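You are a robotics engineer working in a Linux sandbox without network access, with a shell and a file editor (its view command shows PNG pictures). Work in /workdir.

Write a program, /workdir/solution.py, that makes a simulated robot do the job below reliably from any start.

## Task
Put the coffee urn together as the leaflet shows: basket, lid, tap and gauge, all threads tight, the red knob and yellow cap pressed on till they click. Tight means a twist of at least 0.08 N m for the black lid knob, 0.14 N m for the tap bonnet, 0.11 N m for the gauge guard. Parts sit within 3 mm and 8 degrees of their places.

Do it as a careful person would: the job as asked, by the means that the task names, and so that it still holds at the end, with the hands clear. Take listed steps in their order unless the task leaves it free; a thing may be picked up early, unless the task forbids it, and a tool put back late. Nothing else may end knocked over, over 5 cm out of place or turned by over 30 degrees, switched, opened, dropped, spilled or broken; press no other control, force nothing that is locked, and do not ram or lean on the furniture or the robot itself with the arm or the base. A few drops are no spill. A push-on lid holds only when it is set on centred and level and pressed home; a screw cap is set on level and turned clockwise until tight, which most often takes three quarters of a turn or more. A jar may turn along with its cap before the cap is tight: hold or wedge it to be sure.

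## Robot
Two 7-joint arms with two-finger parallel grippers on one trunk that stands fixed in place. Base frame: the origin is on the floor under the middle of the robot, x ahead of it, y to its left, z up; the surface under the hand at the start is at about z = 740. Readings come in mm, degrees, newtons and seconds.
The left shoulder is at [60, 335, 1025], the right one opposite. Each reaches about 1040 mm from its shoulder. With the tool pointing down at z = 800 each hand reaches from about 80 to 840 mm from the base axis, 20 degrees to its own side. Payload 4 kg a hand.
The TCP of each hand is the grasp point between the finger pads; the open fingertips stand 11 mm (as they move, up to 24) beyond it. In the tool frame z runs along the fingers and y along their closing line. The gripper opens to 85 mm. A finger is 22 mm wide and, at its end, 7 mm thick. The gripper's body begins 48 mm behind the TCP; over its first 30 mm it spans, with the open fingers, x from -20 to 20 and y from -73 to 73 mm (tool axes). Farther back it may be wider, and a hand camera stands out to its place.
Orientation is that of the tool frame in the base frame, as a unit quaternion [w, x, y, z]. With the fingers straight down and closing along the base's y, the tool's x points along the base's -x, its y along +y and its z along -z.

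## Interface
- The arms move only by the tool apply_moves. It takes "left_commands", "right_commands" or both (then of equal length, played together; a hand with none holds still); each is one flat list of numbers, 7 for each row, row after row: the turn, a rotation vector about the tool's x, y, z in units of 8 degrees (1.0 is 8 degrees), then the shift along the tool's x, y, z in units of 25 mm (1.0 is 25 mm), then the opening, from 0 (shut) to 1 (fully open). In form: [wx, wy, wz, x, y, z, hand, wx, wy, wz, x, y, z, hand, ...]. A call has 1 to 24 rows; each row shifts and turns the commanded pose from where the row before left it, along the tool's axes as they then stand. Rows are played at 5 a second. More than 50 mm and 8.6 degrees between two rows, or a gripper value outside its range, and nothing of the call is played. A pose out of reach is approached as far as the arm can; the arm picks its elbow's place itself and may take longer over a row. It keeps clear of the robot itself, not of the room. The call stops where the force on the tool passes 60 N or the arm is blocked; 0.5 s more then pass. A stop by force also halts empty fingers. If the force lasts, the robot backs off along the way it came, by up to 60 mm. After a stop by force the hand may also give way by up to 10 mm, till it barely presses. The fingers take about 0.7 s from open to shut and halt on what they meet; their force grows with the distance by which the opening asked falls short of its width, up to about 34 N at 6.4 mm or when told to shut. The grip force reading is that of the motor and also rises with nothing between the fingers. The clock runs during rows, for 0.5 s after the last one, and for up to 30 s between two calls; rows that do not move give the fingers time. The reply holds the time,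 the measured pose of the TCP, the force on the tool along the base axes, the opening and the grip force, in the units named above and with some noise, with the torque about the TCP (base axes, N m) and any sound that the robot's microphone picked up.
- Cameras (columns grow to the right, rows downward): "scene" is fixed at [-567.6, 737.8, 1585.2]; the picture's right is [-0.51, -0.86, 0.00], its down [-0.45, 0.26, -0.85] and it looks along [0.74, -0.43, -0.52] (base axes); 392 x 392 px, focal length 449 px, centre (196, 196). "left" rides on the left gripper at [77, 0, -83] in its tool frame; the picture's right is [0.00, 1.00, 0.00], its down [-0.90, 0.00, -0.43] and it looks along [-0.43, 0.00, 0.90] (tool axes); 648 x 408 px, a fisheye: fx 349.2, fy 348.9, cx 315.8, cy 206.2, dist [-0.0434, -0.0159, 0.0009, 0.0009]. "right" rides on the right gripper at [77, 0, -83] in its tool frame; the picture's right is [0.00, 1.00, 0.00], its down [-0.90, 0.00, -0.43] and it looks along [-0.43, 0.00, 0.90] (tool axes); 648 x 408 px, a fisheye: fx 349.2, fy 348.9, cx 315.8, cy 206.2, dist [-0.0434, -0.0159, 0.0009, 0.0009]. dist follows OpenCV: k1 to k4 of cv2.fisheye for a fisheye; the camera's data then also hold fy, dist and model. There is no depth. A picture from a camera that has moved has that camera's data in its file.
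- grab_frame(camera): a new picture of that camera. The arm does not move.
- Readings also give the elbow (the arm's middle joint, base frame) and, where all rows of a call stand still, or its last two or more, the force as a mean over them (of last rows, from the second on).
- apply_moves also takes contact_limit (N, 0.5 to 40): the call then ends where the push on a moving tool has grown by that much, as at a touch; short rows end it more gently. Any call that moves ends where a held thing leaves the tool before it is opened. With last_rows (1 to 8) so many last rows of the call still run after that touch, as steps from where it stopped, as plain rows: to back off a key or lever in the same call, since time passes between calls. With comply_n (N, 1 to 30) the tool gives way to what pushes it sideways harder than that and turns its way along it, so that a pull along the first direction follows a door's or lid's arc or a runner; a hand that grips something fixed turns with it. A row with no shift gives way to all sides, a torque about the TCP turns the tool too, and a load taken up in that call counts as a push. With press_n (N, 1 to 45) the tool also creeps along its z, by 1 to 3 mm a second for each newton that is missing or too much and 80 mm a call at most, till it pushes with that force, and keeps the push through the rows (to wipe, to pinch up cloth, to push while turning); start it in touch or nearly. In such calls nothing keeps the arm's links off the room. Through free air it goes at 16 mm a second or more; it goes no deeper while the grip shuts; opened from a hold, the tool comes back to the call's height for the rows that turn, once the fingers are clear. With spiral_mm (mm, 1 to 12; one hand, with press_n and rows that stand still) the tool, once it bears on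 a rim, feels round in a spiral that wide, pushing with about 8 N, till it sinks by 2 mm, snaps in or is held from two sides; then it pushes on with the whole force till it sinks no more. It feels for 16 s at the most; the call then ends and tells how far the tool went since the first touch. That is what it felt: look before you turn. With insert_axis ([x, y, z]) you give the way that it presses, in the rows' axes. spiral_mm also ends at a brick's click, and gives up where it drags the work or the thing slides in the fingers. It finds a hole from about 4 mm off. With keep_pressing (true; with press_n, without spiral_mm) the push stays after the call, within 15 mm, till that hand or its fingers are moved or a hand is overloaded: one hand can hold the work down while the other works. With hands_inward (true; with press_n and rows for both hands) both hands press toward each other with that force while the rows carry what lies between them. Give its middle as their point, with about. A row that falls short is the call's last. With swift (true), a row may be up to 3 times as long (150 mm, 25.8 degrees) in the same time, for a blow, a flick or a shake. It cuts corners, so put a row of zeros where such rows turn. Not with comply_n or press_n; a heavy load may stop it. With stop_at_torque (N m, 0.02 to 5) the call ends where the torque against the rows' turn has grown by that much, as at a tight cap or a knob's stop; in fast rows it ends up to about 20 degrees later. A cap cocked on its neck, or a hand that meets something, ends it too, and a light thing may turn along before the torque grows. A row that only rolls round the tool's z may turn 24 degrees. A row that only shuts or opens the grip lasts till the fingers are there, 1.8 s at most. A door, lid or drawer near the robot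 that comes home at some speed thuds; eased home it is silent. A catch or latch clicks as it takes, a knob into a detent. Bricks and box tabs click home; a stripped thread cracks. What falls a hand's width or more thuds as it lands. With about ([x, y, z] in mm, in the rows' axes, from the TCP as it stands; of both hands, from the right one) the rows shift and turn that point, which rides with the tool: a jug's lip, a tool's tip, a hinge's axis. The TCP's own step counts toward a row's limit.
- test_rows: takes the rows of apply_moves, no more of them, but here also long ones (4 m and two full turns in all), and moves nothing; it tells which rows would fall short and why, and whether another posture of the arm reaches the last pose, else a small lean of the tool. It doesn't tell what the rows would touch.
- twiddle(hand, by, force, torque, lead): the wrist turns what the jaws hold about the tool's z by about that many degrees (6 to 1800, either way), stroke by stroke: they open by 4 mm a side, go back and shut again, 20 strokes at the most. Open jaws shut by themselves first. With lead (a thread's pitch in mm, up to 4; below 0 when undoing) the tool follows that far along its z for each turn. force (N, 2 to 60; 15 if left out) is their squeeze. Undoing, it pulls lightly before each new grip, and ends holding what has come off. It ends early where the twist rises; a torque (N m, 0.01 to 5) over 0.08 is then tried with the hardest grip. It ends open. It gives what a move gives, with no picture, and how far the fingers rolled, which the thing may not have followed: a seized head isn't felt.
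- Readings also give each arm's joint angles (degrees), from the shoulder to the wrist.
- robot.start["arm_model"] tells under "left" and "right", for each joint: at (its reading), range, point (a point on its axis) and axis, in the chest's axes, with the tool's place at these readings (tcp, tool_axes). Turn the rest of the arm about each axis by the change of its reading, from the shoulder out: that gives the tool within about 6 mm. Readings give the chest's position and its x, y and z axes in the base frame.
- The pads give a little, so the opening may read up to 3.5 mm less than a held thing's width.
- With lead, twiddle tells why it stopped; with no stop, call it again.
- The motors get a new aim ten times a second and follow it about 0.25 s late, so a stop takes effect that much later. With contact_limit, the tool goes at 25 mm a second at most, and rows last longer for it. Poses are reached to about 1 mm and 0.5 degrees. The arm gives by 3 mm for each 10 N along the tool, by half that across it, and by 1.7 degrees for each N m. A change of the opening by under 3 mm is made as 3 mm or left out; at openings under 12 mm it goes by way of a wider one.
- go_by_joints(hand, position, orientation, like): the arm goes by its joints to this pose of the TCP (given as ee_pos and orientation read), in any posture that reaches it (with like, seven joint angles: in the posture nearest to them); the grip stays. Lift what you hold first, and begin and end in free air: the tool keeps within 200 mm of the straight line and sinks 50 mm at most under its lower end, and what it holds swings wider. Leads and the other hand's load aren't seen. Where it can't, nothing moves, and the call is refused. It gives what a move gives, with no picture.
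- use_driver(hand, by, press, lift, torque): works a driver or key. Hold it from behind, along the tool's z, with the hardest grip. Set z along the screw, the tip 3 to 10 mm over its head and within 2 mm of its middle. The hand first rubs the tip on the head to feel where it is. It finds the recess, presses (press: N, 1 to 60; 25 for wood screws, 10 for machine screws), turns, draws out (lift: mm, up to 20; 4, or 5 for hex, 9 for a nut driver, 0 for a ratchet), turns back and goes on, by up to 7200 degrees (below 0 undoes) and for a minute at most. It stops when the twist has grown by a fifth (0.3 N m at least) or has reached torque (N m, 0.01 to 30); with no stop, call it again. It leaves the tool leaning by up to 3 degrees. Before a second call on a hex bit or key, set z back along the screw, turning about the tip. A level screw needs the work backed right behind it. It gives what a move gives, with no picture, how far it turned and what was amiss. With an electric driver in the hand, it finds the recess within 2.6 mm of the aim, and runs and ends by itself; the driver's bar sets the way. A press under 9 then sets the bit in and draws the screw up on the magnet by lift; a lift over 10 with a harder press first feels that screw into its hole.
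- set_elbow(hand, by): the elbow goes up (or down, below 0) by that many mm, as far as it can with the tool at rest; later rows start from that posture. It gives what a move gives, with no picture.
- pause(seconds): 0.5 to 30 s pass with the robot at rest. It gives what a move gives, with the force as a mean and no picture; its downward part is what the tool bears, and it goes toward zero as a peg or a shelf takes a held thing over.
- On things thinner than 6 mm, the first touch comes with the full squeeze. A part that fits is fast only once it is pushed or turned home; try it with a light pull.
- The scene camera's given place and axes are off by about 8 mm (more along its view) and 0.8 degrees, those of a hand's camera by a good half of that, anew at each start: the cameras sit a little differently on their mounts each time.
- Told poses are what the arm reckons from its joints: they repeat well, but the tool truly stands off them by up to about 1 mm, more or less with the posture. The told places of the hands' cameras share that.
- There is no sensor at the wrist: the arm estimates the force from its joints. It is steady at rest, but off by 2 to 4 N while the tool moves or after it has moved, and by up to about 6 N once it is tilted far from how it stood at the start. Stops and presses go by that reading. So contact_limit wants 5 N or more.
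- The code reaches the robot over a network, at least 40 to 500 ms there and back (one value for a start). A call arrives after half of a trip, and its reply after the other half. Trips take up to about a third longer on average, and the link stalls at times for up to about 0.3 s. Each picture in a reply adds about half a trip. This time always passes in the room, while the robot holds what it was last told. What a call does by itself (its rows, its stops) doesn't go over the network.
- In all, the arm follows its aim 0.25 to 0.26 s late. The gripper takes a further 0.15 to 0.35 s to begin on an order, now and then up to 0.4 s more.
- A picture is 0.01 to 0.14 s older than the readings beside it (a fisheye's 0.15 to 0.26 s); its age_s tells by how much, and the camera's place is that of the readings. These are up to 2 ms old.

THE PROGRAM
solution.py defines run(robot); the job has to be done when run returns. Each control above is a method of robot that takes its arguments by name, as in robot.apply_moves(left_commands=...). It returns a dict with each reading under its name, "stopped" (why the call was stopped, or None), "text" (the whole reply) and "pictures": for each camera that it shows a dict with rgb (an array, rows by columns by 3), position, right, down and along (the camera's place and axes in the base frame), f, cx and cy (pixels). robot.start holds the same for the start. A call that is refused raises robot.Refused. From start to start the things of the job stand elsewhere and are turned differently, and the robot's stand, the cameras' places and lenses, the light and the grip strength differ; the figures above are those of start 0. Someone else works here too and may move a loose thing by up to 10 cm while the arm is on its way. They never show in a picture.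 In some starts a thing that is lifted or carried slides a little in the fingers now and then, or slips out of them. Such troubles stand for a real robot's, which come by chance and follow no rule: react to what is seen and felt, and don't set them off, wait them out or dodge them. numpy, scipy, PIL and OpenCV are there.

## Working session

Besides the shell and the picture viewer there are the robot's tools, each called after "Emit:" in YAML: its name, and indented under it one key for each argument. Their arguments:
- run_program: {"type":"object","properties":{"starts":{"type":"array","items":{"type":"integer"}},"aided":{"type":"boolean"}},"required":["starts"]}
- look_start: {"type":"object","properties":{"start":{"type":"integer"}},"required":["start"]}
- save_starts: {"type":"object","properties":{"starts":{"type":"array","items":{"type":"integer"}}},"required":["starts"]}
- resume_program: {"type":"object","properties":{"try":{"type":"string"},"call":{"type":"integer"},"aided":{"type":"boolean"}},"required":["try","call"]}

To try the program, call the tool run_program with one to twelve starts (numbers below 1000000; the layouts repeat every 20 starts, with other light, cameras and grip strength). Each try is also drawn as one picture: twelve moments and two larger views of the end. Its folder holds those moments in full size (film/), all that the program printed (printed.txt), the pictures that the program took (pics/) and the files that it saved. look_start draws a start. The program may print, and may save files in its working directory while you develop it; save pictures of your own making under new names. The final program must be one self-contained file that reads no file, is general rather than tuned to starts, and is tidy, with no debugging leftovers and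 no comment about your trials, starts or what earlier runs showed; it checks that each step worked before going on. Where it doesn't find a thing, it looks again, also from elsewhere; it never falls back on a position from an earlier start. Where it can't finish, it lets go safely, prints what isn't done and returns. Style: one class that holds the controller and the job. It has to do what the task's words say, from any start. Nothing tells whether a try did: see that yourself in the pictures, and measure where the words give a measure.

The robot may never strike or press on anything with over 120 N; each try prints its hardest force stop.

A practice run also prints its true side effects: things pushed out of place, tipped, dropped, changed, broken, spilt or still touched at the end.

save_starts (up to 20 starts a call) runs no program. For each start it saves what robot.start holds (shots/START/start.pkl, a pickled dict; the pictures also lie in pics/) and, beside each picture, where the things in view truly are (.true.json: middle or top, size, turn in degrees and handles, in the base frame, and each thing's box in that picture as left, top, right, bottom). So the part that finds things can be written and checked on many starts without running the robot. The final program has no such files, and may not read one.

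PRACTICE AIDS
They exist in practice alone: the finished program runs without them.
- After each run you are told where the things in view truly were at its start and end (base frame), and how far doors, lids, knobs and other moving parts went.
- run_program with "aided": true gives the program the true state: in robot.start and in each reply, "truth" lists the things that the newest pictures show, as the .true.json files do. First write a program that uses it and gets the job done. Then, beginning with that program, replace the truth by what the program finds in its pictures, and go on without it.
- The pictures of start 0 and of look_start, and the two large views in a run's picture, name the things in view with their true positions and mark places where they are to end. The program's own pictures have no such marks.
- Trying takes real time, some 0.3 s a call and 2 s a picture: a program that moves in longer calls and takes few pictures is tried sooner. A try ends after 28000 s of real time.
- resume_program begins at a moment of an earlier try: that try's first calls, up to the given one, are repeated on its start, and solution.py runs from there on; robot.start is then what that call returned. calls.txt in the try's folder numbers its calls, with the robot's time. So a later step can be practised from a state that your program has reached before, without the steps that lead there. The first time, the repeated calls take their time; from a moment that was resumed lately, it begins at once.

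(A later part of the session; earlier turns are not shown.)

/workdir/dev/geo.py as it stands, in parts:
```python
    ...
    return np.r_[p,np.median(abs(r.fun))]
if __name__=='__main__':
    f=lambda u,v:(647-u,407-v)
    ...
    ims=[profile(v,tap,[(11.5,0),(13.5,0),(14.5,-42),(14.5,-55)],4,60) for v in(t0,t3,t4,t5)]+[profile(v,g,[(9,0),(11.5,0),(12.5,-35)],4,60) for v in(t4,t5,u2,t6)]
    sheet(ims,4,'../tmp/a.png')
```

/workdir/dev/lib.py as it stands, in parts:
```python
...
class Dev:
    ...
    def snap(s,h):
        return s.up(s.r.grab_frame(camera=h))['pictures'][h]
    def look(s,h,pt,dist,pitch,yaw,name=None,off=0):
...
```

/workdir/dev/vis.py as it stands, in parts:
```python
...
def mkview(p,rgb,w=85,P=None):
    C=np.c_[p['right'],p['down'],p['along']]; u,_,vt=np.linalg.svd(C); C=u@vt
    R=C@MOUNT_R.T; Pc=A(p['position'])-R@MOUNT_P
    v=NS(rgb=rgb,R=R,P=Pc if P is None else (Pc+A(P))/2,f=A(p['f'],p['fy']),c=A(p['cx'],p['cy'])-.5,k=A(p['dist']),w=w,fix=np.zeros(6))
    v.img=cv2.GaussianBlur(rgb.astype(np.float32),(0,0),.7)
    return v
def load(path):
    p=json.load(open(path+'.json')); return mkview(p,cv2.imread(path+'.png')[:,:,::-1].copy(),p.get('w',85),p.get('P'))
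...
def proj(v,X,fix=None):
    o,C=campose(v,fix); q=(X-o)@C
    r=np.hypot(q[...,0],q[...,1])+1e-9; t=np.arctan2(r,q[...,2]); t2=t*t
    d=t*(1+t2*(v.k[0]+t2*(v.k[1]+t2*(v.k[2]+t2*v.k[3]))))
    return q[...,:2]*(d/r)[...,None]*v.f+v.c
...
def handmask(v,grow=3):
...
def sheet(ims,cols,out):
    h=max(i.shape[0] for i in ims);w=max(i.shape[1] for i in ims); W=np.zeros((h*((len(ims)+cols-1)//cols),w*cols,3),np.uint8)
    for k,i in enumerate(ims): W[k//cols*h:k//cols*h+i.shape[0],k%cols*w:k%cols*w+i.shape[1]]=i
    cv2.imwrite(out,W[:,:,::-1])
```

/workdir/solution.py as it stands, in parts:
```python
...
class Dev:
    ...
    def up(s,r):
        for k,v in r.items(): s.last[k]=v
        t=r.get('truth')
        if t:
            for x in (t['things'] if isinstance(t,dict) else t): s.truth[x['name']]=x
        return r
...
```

```bash
cd /workdir; cut -c1-190 runs/006_start1/printed.txt | grep -v '^left\|^chest'
```

```text
a t=2.2 right [ 399.6 -130.7  899.2] rv [ 0.   -0.11 -0.11] F [-0.3 -0.1 -1.2] T [-0.09 -0.01  0.07] w 85.0 ff 0.0 stop None 
zero t=3.2 right [ 399.7 -130.9  899.5] rv [ 0.11 -0.11 -0.11] F [-0.2  0.1 -1.2] T [-0.09 -0.01  0.06] w 85.0 ff 0.1 stop None 
zero t=4.2 right [ 399.7 -130.9  899.5] rv [ 0.11 -0.11 -0.11] F [-0.4  0.  -1.3] T [-0.1  -0.04  0.06] w 85.0 ff 0.0 stop None 
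zero t=5.3 right [ 399.7 -130.9  899.5] rv [ 0.11 -0.11 -0.11] F [-0.2  0.  -1.3] T [-0.1  -0.02  0.05] w 85.0 ff 0.1 stop None 
x-.3 t=6.1 right [ 399.7 -130.9  899.5] rv [ 0.11 -0.11 -0.11] F [-0.3  0.1 -1.3] T [-0.12 -0.04  0.05] w 85.0 ff 0.0 stop None 
x-.3 t=7.0 right [ 399.3 -130.   899.2] rv [ 0.11 -0.11 -0.11] F [-0.6 -0.2  0.2] T [ 0.03 -0.05  0.04] w 85.0 ff 0.1 stop None 
x-.3 t=7.8 right [ 399.4 -130.1  899.3] rv [ 0.11 -0.11 -0.11] F [-0.7 -0.2  0.1] T [ 0.05 -0.06  0.05] w 85.0 ff 0.0 stop None 
x-.3 t=8.6 right [ 399.4 -130.1  899.3] rv [ 0.11 -0.11 -0.11] F [-0.7 -0.2  0.1] T [ 0.03 -0.06  0.05] w 85.0 ff 0.0 stop None 
x-.3 t=9.5 right [ 398.5 -130.9  899.5] rv [ 0.11 -0.11 -0.11] F [-1.1  1.   1.5] T [-0.07 -0.24  0.09] w 85.0 ff 0.1 stop None 
x+.3 t=10.3 right [ 398.5 -130.9  899.5] rv [ 0.11 -0.11 -0.11] F [-1.1  1.   1.4] T [-0.06 -0.22  0.09] w 85.0 ff 0.1 stop None 
x+.3 t=11.2 right [ 398.9 -130.5  899.5] rv [ 0.11  0.   -0.11] F [-1.5  0.9  1.5] T [-0.26 -0.22  0.09] w 85.0 ff 0.0 stop None 
x+.3 t=12.0 right [ 399.  -130.6  899.7] rv [ 0.11 -0.11 -0.11] F [-1.2  0.9  1.5] T [-0.26 -0.19  0.09] w 85.0 ff 0.0 stop None 
x+.3 t=12.8 right [ 399.  -130.6  899.6] rv [ 0.11 -0.11 -0.11] F [-1.3  1.   1.6] T [-0.28 -0.2   0.07] w 85.0 ff 0.1 stop None 
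pre t=16.1 right [ 399.9 -129.5  772. ] rv [0.11 0.   0.23] F [-0.7  0.4  2.2] T [-0.15 -0.15  0.09] w 0.0 ff 25.2 stop None 
touch t=19.6 right [ 400.3 -129.6  763.8] rv [0.11 0.   0.23] F [-0.3  1.7  2.2] T [-0.26 -0.14  0.09] w 0.0 ff 25.0 stop stopped in row 14 (right hand): the force on the tool changed by as 
 t=20.7 right [ 400.3 -129.6  763.8] rv [ 0.11 -0.11  0.23] F [-0.5  1.6  1.7] T [-0.26 -0.15  0.08] w 0.0 ff 25.2 stop None 
+2 t=21.9 right [ 400.3 -129.6  763.8] rv [ 0.   -0.11  0.23] F [-1.3  0.9  6.5] T [-0.28 -0.11  0.08] w 0.0 ff 25.5 stop None 
+2 t=23.1 right [ 400.3 -129.6  763.8] rv [ 0.   -0.11  0.23] F [-2.1  0.3 11.4] T [-0.32 -0.09  0.08] w 0.0 ff 25.2 stop None 
up t=24.0 right [ 399.9 -129.8  796.2] rv [ 0.11 -0.11  0.23] F [0.1 1.5 1.5] T [-0.34  0.    0.01] w 0.0 ff 25.3 stop None 
pre t=26.9 right [ 399.9 -130.3  759.6] rv [-0.11  0.    0.11] F [-0.7  0.9  0.9] T [-0.21 -0.22  0.11] w 84.7 ff 0.1 stop None 
touch t=30.2 right [ 400.3 -130.1  750.6] rv [0. 0. 0.] F [1.9 0.9 2.7] T [-0.23  0.23  0.1 ] w 84.7 ff 0.4 stop stopped in row 14 (right hand): the force on the tool changed by as much as w
 t=31.4 right [ 400.4 -129.9  750.6] rv [0.   0.   0.11] F [1.9 1.1 2.4] T [-0.24  0.24  0.1 ] w 84.7 ff 0.2 stop None 
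+2 t=32.6 right [ 400.4 -129.7  750.4] rv [0.   0.   0.11] F [1.4 1.1 5.8] T [-0.27  0.26  0.09] w 85.0 ff 1.6 stop None 
+2 t=33.9 right [ 400.4 -129.6  750.3] rv [-0.11 -0.11  0.11] F [ 0.5  0.1 10.9] T [-0.29  0.28  0.07] w 85.8 ff 2.6 stop None 
up t=34.9 right [ 399.5 -130.5  796. ] rv [-0.11 -0.11  0.  ] F [0.3 0.5 0.8] T [-0.21  0.01 -0.17] w 84.7 ff 0.1 stop None 
rim t=40.5 right [540.6 -93.6 950.2] rv [  0.     0.12 -55.03] F [-0.9  1.1  0.1] T [-0.14 -0.13  0.01] w 30.1 ff 0.1 stop None 
shut t=42.9 right [541.9 -93.  950.4] rv [  0.36   0.   -55.54] F [ 2.1  3.4 -0.1] T [-0.16 -0.22 -0.26] w 4.5 ff 32.9 stop None 
lift t=44.6 right [542.  -93.  950.4] rv [  0.24   0.12 -55.54] F [ 1.7  3.4 -4.7] T [-0.14 -0.22 -0.27] w 4.5 ff 32.4 stop None 
lift t=46.1 right [541.8 -93.5 950.4] rv [  0.     0.24 -55.54] F [ 2.   2.2 -9.7] T [ 0.11 -0.23 -0.24] w 4.5 ff 32.3 stop None 
lift t=47.5 right [541.1 -94.6 950.5] rv [ -0.12   0.36 -55.28] F [  2.5   2.2 -13.7] T [ 0.11 -0.03 -0.16] w 4.5 ff 32.3 stop None 
lift t=48.9 right [540.9 -94.4 952.8] rv [ -0.48   0.36 -55.03] F [  2.1   3.  -14.7] T [-0.22 -0.15 -0.22] w 4.5 ff 32.4 stop None 
{'name': 'coffee urn body', 'centre': [564.0, -47.0, 849.0], 'size': [217.0, 227.0, 215.0], 'yaw': -99.0, 'tilt': 1, 'foot_top_z': [739.0, 959.0]}
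down t=51.0 right [540.  -95.  952.2] rv [ -0.12   0.12 -55.18] F [-2.3 -2.7 -7.1] T [ 0.01  0.12 -0.08] w 4.5 ff 31.9 stop None 
drag t=54.4 right [466.7 -82.9 953.2] rv [  1.19  -1.55 -56.3 ] F [ 8.9 -1.9 -3. ] T [ 0.11 -0.74 -0.68] w 6.3 ff 34.6 stop None 
{'name': 'coffee urn body', 'centre': [508.0, -47.0, 851.0], 'size': [217.0, 227.0, 215.0], 'yaw': -113.0, 'tilt': 6, 'foot_top_z': [730.0, 973.0]}
turn t=58.3 right [441.9  -6.5 961.8] rv [  -1.91   -1.36 -115.31] F [-10.9  -5.5  19.2] T [-0.18  0.2  -0.28] w 4.9 ff 32.8 stop None 
{'name': 'coffee urn body', 'centre': [486.0, -21.0, 856.0], 'size': [217.0, 227.0, 215.0], 'yaw': -163.0, 'tilt': 11, 'foot_top_z': [720.0, 991.0]}
{'name': 'coffee urn body', 'centre': [472.0, -38.0, 847.0], 'size': [217.0, 227.0, 215.0], 'yaw': -168.0, 'tilt': 0, 'foot_top_z': [740.0, 955.0]}
t: 58.3
right_ee_pos: [441.9, -6.5, 961.8]
right_orientation: [0.01, 0.845, 0.535, -0.014]
right_force: [-10.9, -5.5, 19.2]
right_torque: [-0.18, 0.2, -0.28]
right_gripper_width: 4.9
right_finger_force: 32.8
right_joint angles: [19.9, 36.0, -36.3, 79.2, 21.8, 73.6, 6.9]
right_elbow: [292.0, -253.1, 1366.9]
right joints allow a turn about the tool's z of: [190.0, -200.0]
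..............................................................................................................................................................................................
```

```bash
cd /workdir
cd dev; sed -i 's/\*\*2)-37\./**2)-33.4/' vis.py; cat > top.py <<'E'
from vis import *
import pickle
def rect(v,z,x0,x1,y0,y1,res):
    X,Y=np.meshgrid(np.arange(x1,x0,-res),np.arange(y1,y0,-res),indexing='ij')
    uv=proj(v,np.stack([X,Y,0*X+z],-1)).astype(np.float32)
    im=cv2.remap(v.rgb,uv[...,0],uv[...,1],cv2.INTER_LINEAR); m=cv2.remap((~handmask(v)).astype(np.uint8),uv[...,0],uv[...,1],cv2.INTER_NEAREST)
    return im*m[...,None]
if __name__=='__main__':
  ims=[]
  for s in (2,10,13,8):
    d=pickle.load(open(f'../shots/{s}/start.pkl','rb'))
    a,b=[rect(mkview(d['pictures'][h],d['pictures'][h]['rgb']),740,200,1100,-800,800,2) for h in('left','right')]
    a[:,450:]=b[:,450:]
    for x in range(200,1101,100): cv2.line(a,(0,(1100-x)//2),(8,(1100-x)//2),(255,0,255)); cv2.line(a,(440,(1100-x)//2),(460,(1100-x)//2),(255,0,255)); cv2.putText(a,str(x),(10,(1100-x)//2),0,.4,(255,0,255))
    for y in range(-800,801,100): cv2.line(a,((800-y)//2,0),((800-y)//2,450),(255,0,255)) if y%200==0 else 0; cv2.putText(a,str(y),((800-y)//2,440),0,.4,(255,0,255))
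    ims.append(a)
  sheet(ims,2,'../tmp/a.png')
E
python3 top.py
```

```text
(no output)
```

View /workdir/tmp/a.png

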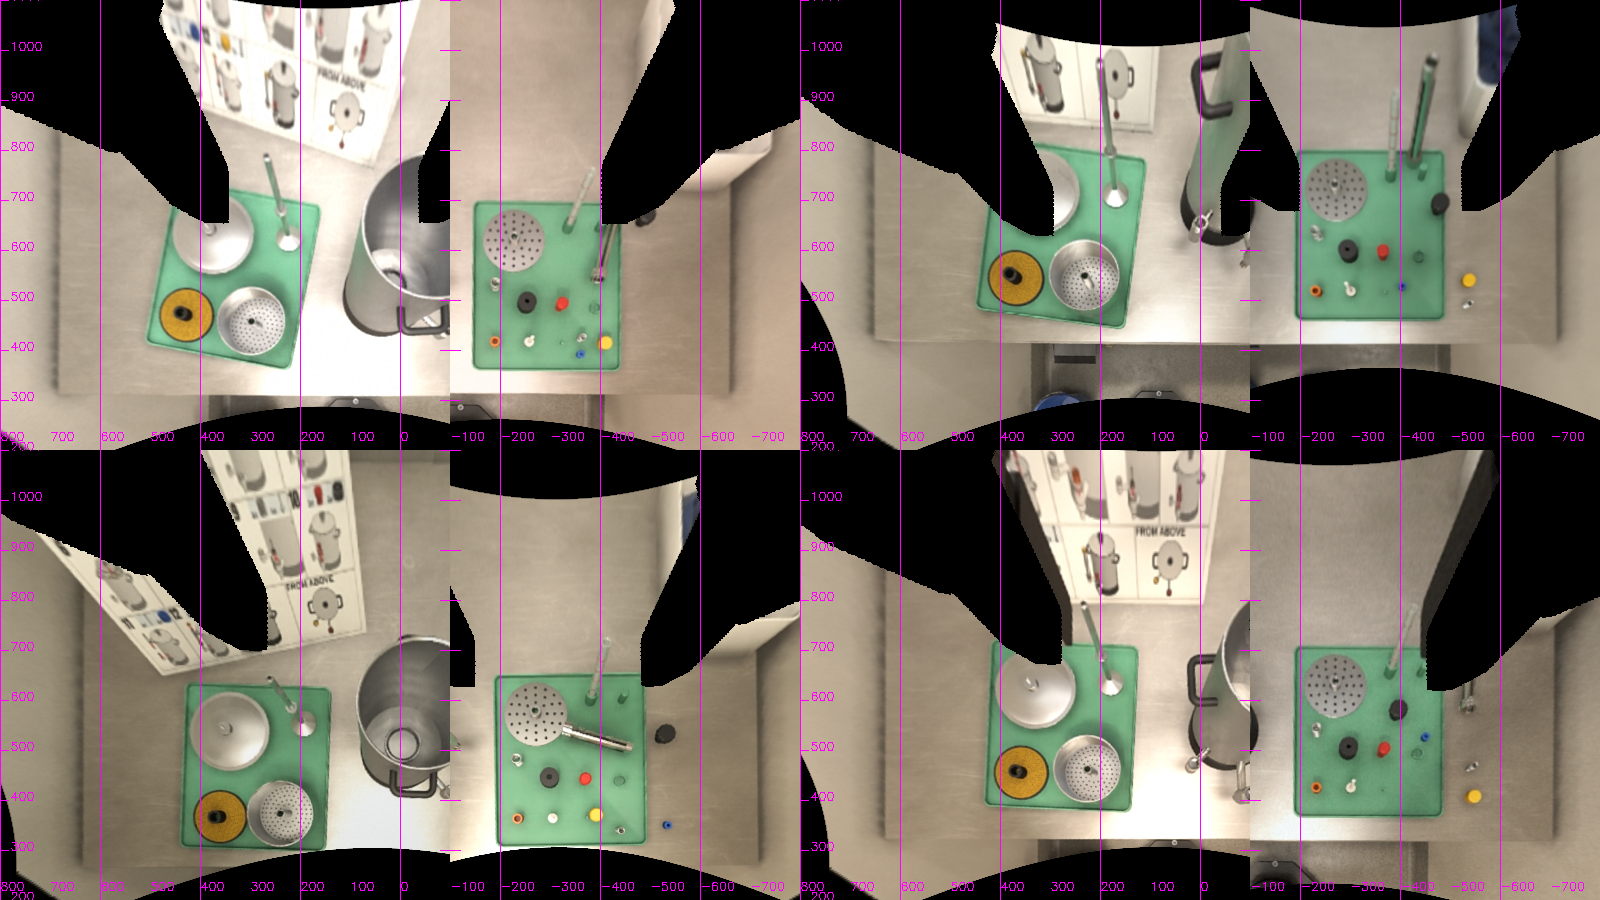

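```bash
cd /workdir; mkdir -p src
cat > b.sh <<'E'
#!/bin/bash
cd /workdir; cat src/p*.py > sol.py
if [ -n "$1" ]; then cat sol.py dev/hook.py dev/$1.py > solution.py; else cp sol.py solution.py; fi
python3 -m py_compile solution.py
E
chmod +x b.sh
cat > src/p0_head.py <<'E'
"""Assembles the coffee urn as its leaflet shows.

Lengths are in mm, angles in degrees, forces in N. A heading is the direction, in the base frame, in
which a tool's x axis (the side of its camera) points.
"""
from types import SimpleNamespace

import cv2
import numpy as np
from scipy import ndimage
from scipy.optimize import least_squares
from scipy.spatial.transform import Rotation

HANDS = ("left", "right")
UP = np.array([0.0, 0.0, 1.0])
TABLE = 740.0
TRAY = 745.0

SHOULDER = {"left": np.array([60.0, 335.0, 1025.0]), "right": np.array([60.0, -335.0, 1025.0])}
UPPER_ARM, FOREARM, WRIST = 420.8, 314.4, 309.5
SIDE = {"left": 1.0, "right": -1.0}
FULL_OPENING = 85.0

CAMERA_PLACE = np.array([76.8, 0.0, -82.5])
CAMERA_AXES = np.array([[0.0, -0.90259, -0.43051], [1.0, 0.0, 0.0], [0.0, -0.43051, 0.90259]])


def vec(*values):
    return np.array(values, float)


def unit(v):
    return v / (np.linalg.norm(v, axis=-1, keepdims=True) + 1e-12)


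def toward(angle):
    return vec(np.cos(np.radians(angle)), np.sin(np.radians(angle)), 0.0)


def bearing(v):
    return float(np.degrees(np.arctan2(v[1], v[0])))


def wrap(angle, period=360.0):
    return (angle + period / 2) % period - period / 2


def at_height(point, z):
    return vec(point[0], point[1], z)


def apart(a, b):
    return float(np.hypot(a[0] - b[0], a[1] - b[1]))


def turned(rotvec):
    return Rotation.from_rotvec(rotvec, degrees=True).as_matrix()


def rotvec_of(matrix):
    return Rotation.from_matrix(matrix).as_rotvec(degrees=True)


def swing(a, b):
    """The shortest rotation that takes direction a to direction b, as a rotation vector."""
    axis = np.cross(a, b)
    return unit(axis) * np.degrees(np.arctan2(np.linalg.norm(axis), np.dot(a, b)))


def facing(heading, pitch=0.0):
    """Tool axes with the fingers down, pitched away from the camera's side."""
    x = toward(heading)
    return np.column_stack([x, np.cross(-UP, x), -UP]) @ turned([0.0, -pitch, 0.0])


def fingertip(opening):
    """How far the fingertips stand beyond the TCP."""
    return float(np.sqrt(57.5 ** 2 - (opening / 2 - 5.7) ** 2) - 33.4)


E
cat > src/p1_arm.py <<'E'
class UrnAssembly:
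    """The controller and the job."""

    def __init__(self, robot):
        self.robot = robot
        self.state = dict(robot.start)
        self.opening = {hand: FULL_OPENING for hand in HANDS}
        self.mount = {hand: np.zeros(6) for hand in HANDS}

    # ---------------------------------------------------------------- arms

    def call(self, control, **arguments):
        reply = getattr(self.robot, control)(**arguments)
        self.state.update(reply)
        return reply

    def place(self, hand):
        return np.array(self.state[hand + "_ee_pos"], float)

    def axes(self, hand):
        w, x, y, z = self.state[hand + "_orientation"]
        return Rotation.from_quat([x, y, z, w]).as_matrix()

    def force(self, hand):
        return np.array(self.state[hand + "_force"], float)

    def width(self, hand):
        return float(self.state[hand + "_gripper_width"])

    @staticmethod
    def posture(hand, place, axes):
        """Shoulder-to-wrist distance and the last two joints' angles at a pose, with the elbow up."""
        reach = place - WRIST * axes[:, 2] - SHOULDER[hand]
        span = np.linalg.norm(reach)
        along, d = reach / span, min(span, UPPER_ARM + FOREARM - 1)
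        a = (d * d + UPPER_ARM ** 2 - FOREARM ** 2) / (2 * d)
        high = vec(0.0, 0.2 * SIDE[hand], 1.0)
        elbow = a * along + np.sqrt(max(UPPER_ARM ** 2 - a * a, 0.0)) * unit(high - (high @ along) * along)
        forearm = unit(reach - elbow) @ axes
        bend = np.degrees(np.arccos(np.clip(forearm[2], -1, 1)))
        return span, bend, -SIDE[hand] * bearing(forearm)

    def ease(self, hand, place, axes):
        """How far a pose is from the arm's limits; below zero it is not to be asked for."""
        span, bend, roll = self.posture(hand, place, axes)
        return min(726 - span, span - 275, 2 * (112 - bend), 2 * (bend - 12), 150 - abs(roll))

    def line(self, hand, start, goal, step, turn=8.0):
        """Poses on the straight way to a goal, rolling round the side that the wrist allows."""
        ends = []
        for _, axes in (start, goal):
            lean = swing(-UP, axes[:, 2])
            ends.append((lean, bearing(turned(-lean) @ axes[:, 0])))
        (lean0, heading0), (lean1, heading1) = ends
        roll = wrap(heading1 - heading0)
        if abs(roll) > 20:
            now = self.posture(hand, *start)[2]
            if np.linalg.norm(start[0] - self.place(hand)) < 2 or abs(now) > 150:
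                now += 360 * round((self.state[hand + "_joint angles"][6] - now) / 360)
            allowed = -SIDE[hand] * (self.posture(hand, *goal)[2] - now)
            roll += 360 * round((allowed - roll) / 360)
        count = int(np.ceil(max(np.linalg.norm(goal[0] - start[0]) / step,
                                (abs(roll) + np.linalg.norm(lean1 - lean0)) / turn, 1)))
        return [(start[0] + t * (goal[0] - start[0]),
                 turned(lean0 + t * (lean1 - lean0)) @ facing(heading0 + t * roll))
                for t in np.arange(1, count + 1) / count]

    def follow(self, paths, wait=0, **options):
        """Plays lists of poses, one for each hand named; returns why it stopped, or None."""
        rows = {}
        for hand, poses in paths.items():
            place, axes = self.place(hand), self.axes(hand)
            rows[hand] = []
            for p, r in list(poses) + [poses[-1]] * wait:
                rows[hand].append([*rotvec_of(axes.T @ r) / 8, *(axes.T @ (p - place)) / 25,
                                   self.opening[hand] / FULL_OPENING])
                place, axes = p, r
        for first in range(0, len(rows[hand]), 24):
            commands = {h + "_commands": np.ravel(r[first:first + 24]).tolist() for h, r in rows.items()}
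            if self.call("apply_moves", **commands, **options)["stopped"]:
                return self.state["stopped"]
        return None

    def move(self, hand, place=None, axes=None, opening=None, step=35.0, wait=0, **options):
        start = self.place(hand), self.axes(hand)
        if opening is not None:
            self.opening[hand] = float(np.clip(opening, 0, FULL_OPENING))
        goal = start[0] if place is None else place, start[1] if axes is None else axes
        return self.follow({hand: self.line(hand, start, goal, step)}, wait, **options)

    def set_jaws(self, hand, opening):
        self.move(hand, opening=opening, wait=2)
        return self.width(hand)

    def home(self, hand):
        """Takes an arm, by its joints, to an elbow-up posture over its own side of the table."""
        place, axes = vec(420, 290 * SIDE[hand], 1110), facing(-120 * SIDE[hand])
        x, y, z, w = Rotation.from_matrix(axes).as_quat()
        self.call("go_by_joints", hand=hand, position=place.tolist(), orientation=[w, x, y, z],
                  like=[5, 8, 0, 88, 0, 84, 112])

E
cat > dev/hook.py <<'E'


import json
np.set_printoptions(precision=2,suppress=True,linewidth=170)
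def st(j,h,tag=''):
    l=j.state; R=j.axes(h)
    print(tag,'t=%.1f'%l['t'],h[0],j.place(h),'hd %.1f'%bearing(R[:,0]),'lean',swing(-UP,R[:,2])[:2],'F',j.force(h),'Tz',l[h+'_torque'][2],'w',l[h+'_gripper_width'],l[h+'_finger_force'],(l.get('stopped') or '')[:110],l.get('sound') or '')
def jt(j,h): print('   joints',j.state[h+'_joint angles'],'elbow',j.state[h+'_elbow'],np.array(j.posture(h,j.place(h),j.axes(h))))
def save(j,h,name):
    p=j.call('grab_frame',camera=h)['pictures'][h]
    cv2.imwrite(name+'.png',p['rgb'][:,:,::-1])
    json.dump({**{k:(v.tolist() if hasattr(v,'tolist') else v) for k,v in p.items() if k!='rgb'},'P':j.place(h).tolist(),'w':j.width(h),'hand':h,'fix':j.mount[h].tolist()},open(name+'.json','w'))
def truth(j,n):
    for t in j.state.get('truth') or []:
        if t['name']==n: return t
def pad(): print('.'*1500+'\n',end='')
E
cat > dev/e5.py <<'E'
def bout(j,c0,c1,turn):
    a0=90-turn/2
    def pose(h,c,a,z):
        return at_height(c+74*SIDE[h]*toward(a),z),facing(a-90)
    for h in HANDS:
        p,R=pose(h,c0,a0,1010); j.move(h,p+vec(0,40*SIDE[h],0),R,opening=26); st(j,h); jt(j,h)
    print(j.follow({h:[pose(h,c0,a0,z) for z in(1010,990,970,957)] for h in HANDS},2))
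    for h in HANDS: st(j,h,'down');jt(j,h); j.opening[h]=0
    j.follow({h:[(j.place(h),j.axes(h))] for h in HANDS},4)
    for h in HANDS: st(j,h,'shut')
    d={h:j.place(h)-pose(h,c0,a0,957)[0] for h in HANDS}
    j.follow({h:[(pose(h,c0,a0,z)[0]+d[h],pose(h,c0,a0,z)[1]) for z in(961,965,969,973)] for h in HANDS},2)
    for h in HANDS: st(j,h,'lift')
    save(j,'right','b0'); print(truth(j,'coffee urn body'))
    d={h:j.place(h)-pose(h,c0,a0,973)[0] for h in HANDS}
    j.follow({h:[(lambda q:(q[0]+d[h],q[1]))(pose(h,c0+(c1-c0)*t,a0+turn*t,973)) for t in np.arange(1,21)/20] for h in HANDS},2)
    for h in HANDS: st(j,h,'moved');jt(j,h)
    save(j,'right','b1'); print(truth(j,'coffee urn body'))
    j.follow({h:[(j.place(h)-UP*z,j.axes(h)) for z in(4,8,11,14,16)] for h in HANDS},2)
    for h in HANDS: st(j,h,'set'); j.opening[h]=26
    j.follow({h:[(j.place(h),j.axes(h))]*4+[(j.place(h)+UP*z,j.axes(h)) for z in(25,50)]+[(j.place(h)+vec(0,40*SIDE[h],50),j.axes(h))] for h in HANDS})
    save(j,'right','b2'); print(truth(j,'coffee urn body'))
def run(robot):
    j=UrnAssembly(robot)
    for h in HANDS: j.home(h); st(j,h,'home'); jt(j,h)
    t=truth(j,'coffee urn body') or [t for t in robot.start['truth'] if t['name']=='coffee urn body'][0]
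    c0=vec(*t['centre'])-35*toward(t['yaw']-90)
    c1=vec(520,-20,0)
    bout(j,c0,c1,-60)
    bout(j,c1,c1,90)
    pad()
E
./b.sh e5
```

```text
(no output)
```

Emit:
run_program:
  starts: [8]
  aided: true

```text
start 8: the program ran to its end; ended at 52 s after 24 calls; force stops 0; side effects: none; picture: runs/007_start8/film.png
truly, at the start (base frame, mm): coffee urn body middle [497.0, -51.0, 847.0], turned -87.0 degrees; pump tube middle [625.0, 183.0, 827.0], turned -92.0 degrees; wide basket spring middle [525.0, -241.0, 756.0], turned -90.0 degrees; coffee basket middle [447.0, 216.0, 769.0], turned -92.0 degrees; mesh filter middle [448.0, 360.0, 756.0], turned -92.0 degrees; water spreader middle [615.0, -276.0, 753.0], turned -90.0 degrees; urn lid middle [609.0, 327.0, 766.0], turned -92.0 degrees; seat cup middle [415.0, -241.0, 754.0], turned -90.0 degrees; tap stem middle [415.0, -306.0, 776.0], turned -90.0 degrees; narrow tap spring middle [458.0, -541.0, 750.0], turned 39.0 degrees; gauge seal middle [516.0, -450.0, 749.0], turned -23.0 degrees; gauge tube middle [640.0, -381.0, 807.0], turned -90.0 degrees; black lid knob middle [559.0, -393.0, 759.0], turned -172.0 degrees; tap bonnet middle [490.0, -301.0, 756.0], turned -90.0 degrees; red tap knob middle [485.0, -366.0, 760.0], turned -90.0 degrees; gauge guard middle [632.0, -533.0, 753.0], turned -3.0 degrees
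truly, at the end (base frame, mm): coffee urn body middle [489.0, -37.0, 847.0], turned -56.0 degrees; pump tube middle [625.0, 183.0, 827.0], turned -92.0 degrees; wide basket spring middle [525.0, -241.0, 756.0], turned -90.0 degrees; coffee basket middle [447.0, 216.0, 769.0], turned -92.0 degrees; mesh filter middle [448.0, 360.0, 756.0], turned -92.0 degrees; water spreader middle [615.0, -276.0, 753.0], turned -90.0 degrees; urn lid middle [609.0, 327.0, 766.0], turned -92.0 degrees; seat cup middle [415.0, -241.0, 754.0], turned -90.0 degrees; tap stem middle [415.0, -306.0, 776.0], turned -90.0 degrees; narrow tap spring middle [458.0, -541.0, 750.0], turned 39.0 degrees; gauge seal middle [516.0, -450.0, 749.0], turned -23.0 degrees; gauge tube middle [640.0, -381.0, 807.0], turned -90.0 degrees; black lid knob middle [559.0, -393.0, 759.0], turned -172.0 degrees; tap bonnet middle [490.0, -301.0, 756.0], turned -90.0 degrees; red tap knob middle [485.0, -366.0, 760.0], turned -90.0 degrees; gauge guard middle [632.0, -533.0, 753.0], turned -3.0 degrees
'size': [217.0, 227.0, 215.0], 'yaw': -147.0, 'tilt': 0, 'foot_top_z': [748.0, 965.0]}
moved t=45.6 l [465.3  31.7 968.9] hd 44.9 lean [ 0.51 -0.04] F [ -0.5  -2.4 -12.3] Tz 0.34 w 3.6 32.9  
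   joints [46.2, 30.1, 15.7, 81.1, -7.8, 70.0, -74.7] elbow [211.0, 180.0, 1388.0] [567.44  70.5  -89.53]
moved t=45.6 r [572.2 -69.  968.9] hd 45.0 lean [-0.03  0.36] F [ 0.7  3.2 -9.3] Tz -0.63 w 2.0 31.1  
   joints [29.1, 39.9, 4.8, 62.9, -3.4, 77.8, 20.3] elbow [299.1, -203.2, 1347.1] [631.97  78.41  11.37]
{'name': 'coffee urn body', 'centre': [491.0, -35.0, 860.0], 'size': [217.0, 227.0, 215.0], 'yaw': -57.0, 'tilt': 1, 'foot_top_z': [750.0, 970.0]}
set t=47.8 l [464.6  30.4 958.4] hd 45.0 lean [ 0.3  -0.12] F [-4.4 -3.9 -0.4] Tz 0.37 w 3.6 32.9  
set t=47.8 r [572.  -69.7 958.1] hd 45.2 lean [0.17 0.19] F [-1.   5.1 -0.5] Tz -0.52 w 2.0 31.7  
{'name': 'coffee urn body', 'centre': [489.0, -37.0, 847.0], 'size': [217.0, 227.0, 215.0], 'yaw': -56.0, 'tilt': 0, 'foot_top_z': [740.0, 955.0]}
............................................................................................................................................................................................................................................................................................................................................................................................................................................................................................................................................................................................................................................................................................................................................................................................................................................................................................................................................................................................................................................................................................................................................................................................................................................................................................................................................................................................................................................................................................................................................................
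```

```bash
cd /workdir; cut -c1-230 runs/007_start8/printed.txt | grep -v '^\.\.'
```

```text
home t=2.2 l [ 420.2  291.1 1110.4] hd -119.7 lean [-0.26 -0.02] F [ 0.9 -1.   0.9] Tz 0.02 w 85.2 0.1  
   joints [3.0, 6.7, -3.2, 87.5, 0.1, 85.7, 113.6] elbow [108.9, 333.1, 1443.1] [536.13  86.88 100.54]
home t=8.2 r [ 420.1 -290.4 1110.2] hd 119.7 lean [ 0.04 -0.16] F [-0.7  1.4  1. ] Tz 0.0 w 85.2 0.0  
   joints [7.0, 6.5, 1.1, 87.7, -0.2, 85.6, 113.9] elbow [108.0, -328.9, 1443.1] [535.56  86.76 100.21]
 t=12.7 l [ 494.3   55.2 1008.7] hd 30.0 lean [ 0.17 -0.19] F [ 0.1  1.3 -0.9] Tz 0.08 w 25.6 0.0  
   joints [40.8, 29.7, 14.5, 74.1, -7.1, 77.0, -56.6] elbow [223.1, 197.1, 1389.2] [593.7   77.39 -70.16]
 t=15.7 r [ 568.1 -152.8 1008.5] hd 30.0 lean [-0.26  0.52] F [-2.5  0.   0.4] Tz 0.03 w 26.0 0.1  
   joints [25.5, 33.5, 11.9, 67.3, -6.6, 80.3, 15.7] elbow [273.0, -235.0, 1375.1] [616.92  80.81   2.87]
None
down t=17.6 l [495.2  15.2 956.7] hd 30.1 lean [0.16 0.28] F [0.5 0.3 0.2] Tz 0.26 w 25.6 0.2  
   joints [43.2, 35.2, 13.4, 74.4, -8.1, 71.6, -59.6] elbow [241.1, 166.8, 1368.1] [593.07  72.   -73.19]
down t=17.6 r [ 569.2 -113.3  957.2] hd 30.1 lean [ 0.25 -0.05] F [-0.8  0.9  1.1] Tz 0.17 w 26.0 0.1  
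   joints [28.5, 36.9, 10.7, 70.9, -7.0, 72.7, 12.2] elbow [285.0, -214.0, 1360.9] [604.96  73.18  -0.68]
shut t=19.6 l [496.  15. 957.] hd 30.4 lean [0.08 0.14] F [ 2.7 -0.6 -0.1] Tz 0.4 w 3.6 33.1  
shut t=19.6 r [ 568.7 -113.7  957.3] hd 30.7 lean [0.22 0.06] F [-2.1  0.5  2.5] Tz 0.37 w 3.6 33.6  
lift t=21.4 l [495.8  17.2 967.6] hd 29.7 lean [0.36 0.45] F [  4.4   1.1 -12.8] Tz 0.11 w 3.6 33.5  
lift t=21.4 r [ 566.6 -112.1  966.6] hd 29.9 lean [0.13 0.39] F [-2.6  1.  -8.8] Tz 0.38 w 3.6 33.0  
{'name': 'coffee urn body', 'centre': [494.0, -47.0, 858.0], 'size': [217.0, 227.0, 215.0], 'yaw': -89.0, 'tilt': 1, 'foot_top_z': [748.0, 967.0]}
moved t=26.6 l [557.8  43.8 971.9] hd -29.9 lean [-0.2 -0.3] F [  1.4  -1.6 -13.1] Tz 0.19 w 3.6 33.3  
   joints [29.5, 39.1, -0.5, 63.7, 0.3, 76.8, 0.0] elbow [293.2, 204.0, 1351.1] [629.36  77.63  -6.64]
moved t=26.6 r [482.9 -82.6 972.1] hd -29.7 lean [-0.18 -0.66] F [-1.2  2.4 -6.8] Tz 0.34 w 3.6 33.2  
   joints [45.8, 28.4, 24.0, 84.8, -11.5, 68.7, -50.1] elbow [205.0, -189.0, 1394.0] [553.03  68.8  -69.4 ]
{'name': 'coffee urn body', 'centre': [503.0, 11.0, 861.0], 'size': [217.0, 227.0, 215.0], 'yaw': -148.0, 'tilt': 1, 'foot_top_z': [750.0, 972.0]}
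set t=28.9 l [558.8  43.6 959.4] hd -29.9 lean [-0.12 -0.44] F [ 3.4 -2.1 -7.9] Tz 0.29 w 3.6 33.2  
set t=28.9 r [483.7 -82.7 958.9] hd -29.9 lean [-0.1 -0.8] F [-3.   2.3 -0.4] Tz 0.53 w 3.6 33.2  
{'name': 'coffee urn body', 'centre': [506.0, 9.0, 847.0], 'size': [217.0, 227.0, 215.0], 'yaw': -149.0, 'tilt': 0, 'foot_top_z': [740.0, 955.0]}
 t=33.5 l [ 573.7   72.5 1008.7] hd -45.2 lean [ 0.11 -0.04] F [ 0.4 -0.1 -0.8] Tz 0.15 w 26.0 0.0  
   joints [24.7, 38.6, -3.9, 57.9, 2.5, 83.4, 17.2] elbow [300.9, 225.0, 1354.1] [647.16  84.28  12.12]
 t=34.5 r [ 467.4 -113.  1010.1] hd -45.0 lean [-0.13 -0.32] F [-0.7  2.5  1.7] Tz 0.03 w 26.0 0.0  
   joints [46.5, 23.4, 27.5, 85.8, -10.8, 73.2, -62.9] elbow [181.0, -211.0, 1410.0] [548.6   73.24 -82.69]
None
down t=36.4 l [572.1  32.7 957.3] hd -45.0 lean [-0.04 -0.11] F [-0.4  0.   0. ] Tz 0.13 w 26.0 0.1  
   joints [28.2, 42.8, -4.0, 59.7, 2.8, 77.6, 13.4] elbow [313.9, 200.2, 1333.9] [641.38  78.21   8.65]
down t=36.4 r [467.8 -72.1 956.5] hd -44.9 lean [0.3  0.12] F [0.7 2.9 0.5] Tz 0.06 w 26.0 0.0  
   joints [48.2, 28.9, 25.2, 87.4, -13.3, 66.7, -65.3] elbow [201.9, -180.9, 1391.8] [541.48  66.16 -85.96]
shut t=38.6 l [570.5  33.9 956.5] hd -44.8 lean [0.22 0.53] F [-3.3  2.6 -0.6] Tz 0.22 w 3.6 33.6  
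shut t=38.6 r [469.7 -71.  956.7] hd -46.2 lean [ 0.47 -0.07] F [4.7 5.2 3.3] Tz -0.7 w 2.4 31.4  
lift t=40.4 l [569.3  32.3 965.2] hd -45.1 lean [-0.23  0.34] F [ -4.2   0.3 -12.7] Tz 0.08 w 3.6 33.3  
lift t=40.4 r [469.7 -73.7 966.3] hd -45.0 lean [-0.32  0.13] F [  4.5  -0.5 -11. ] Tz -0.69 w 2.4 31.4  
{'name': 'coffee urn body', 'centre': [503.0, 6.0, 856.0], 'size': [217.0, 227.0, 215.0], 'yaw': -147.0, 'tilt': 0, 'foot_top_z': [748.0, 965.0]}
moved t=45.6 l [465.3  31.7 968.9] hd 44.9 lean [ 0.51 -0.04] F [ -0.5  -2.4 -12.3] Tz 0.34 w 3.6 32.9  
   joints [46.2, 30.1, 15.7, 81.1, -7.8, 70.0, -74.7] elbow [211.0, 180.0, 1388.0] [567.44  70.5  -89.53]
moved t=45.6 r [572.2 -69.  968.9] hd 45.0 lean [-0.03  0.36] F [ 0.7  3.2 -9.3] Tz -0.63 w 2.0 31.1  
   joints [29.1, 39.9, 4.8, 62.9, -3.4, 77.8, 20.3] elbow [299.1, -203.2, 1347.1] [631.97  78.41  11.37]
{'name': 'coffee urn body', 'centre': [491.0, -35.0, 860.0], 'size': [217.0, 227.0, 215.0], 'yaw': -57.0, 'tilt': 1, 'foot_top_z': [750.0, 970.0]}
set t=47.8 l [464.6  30.4 958.4] hd 45.0 lean [ 0.3  -0.12] F [-4.4 -3.9 -0.4] Tz 0.37 w 3.6 32.9  
set t=47.8 r [572.  -69.7 958.1] hd 45.2 lean [0.17 0.19] F [-1.   5.1 -0.5] Tz -0.52 w 2.0 31.7  
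{'name': 'coffee urn body', 'centre': [489.0, -37.0, 847.0], 'size': [217.0, 227.0, 215.0], 'yaw': -56.0, 'tilt': 0, 'foot_top_z': [740.0, 955.0]}
```

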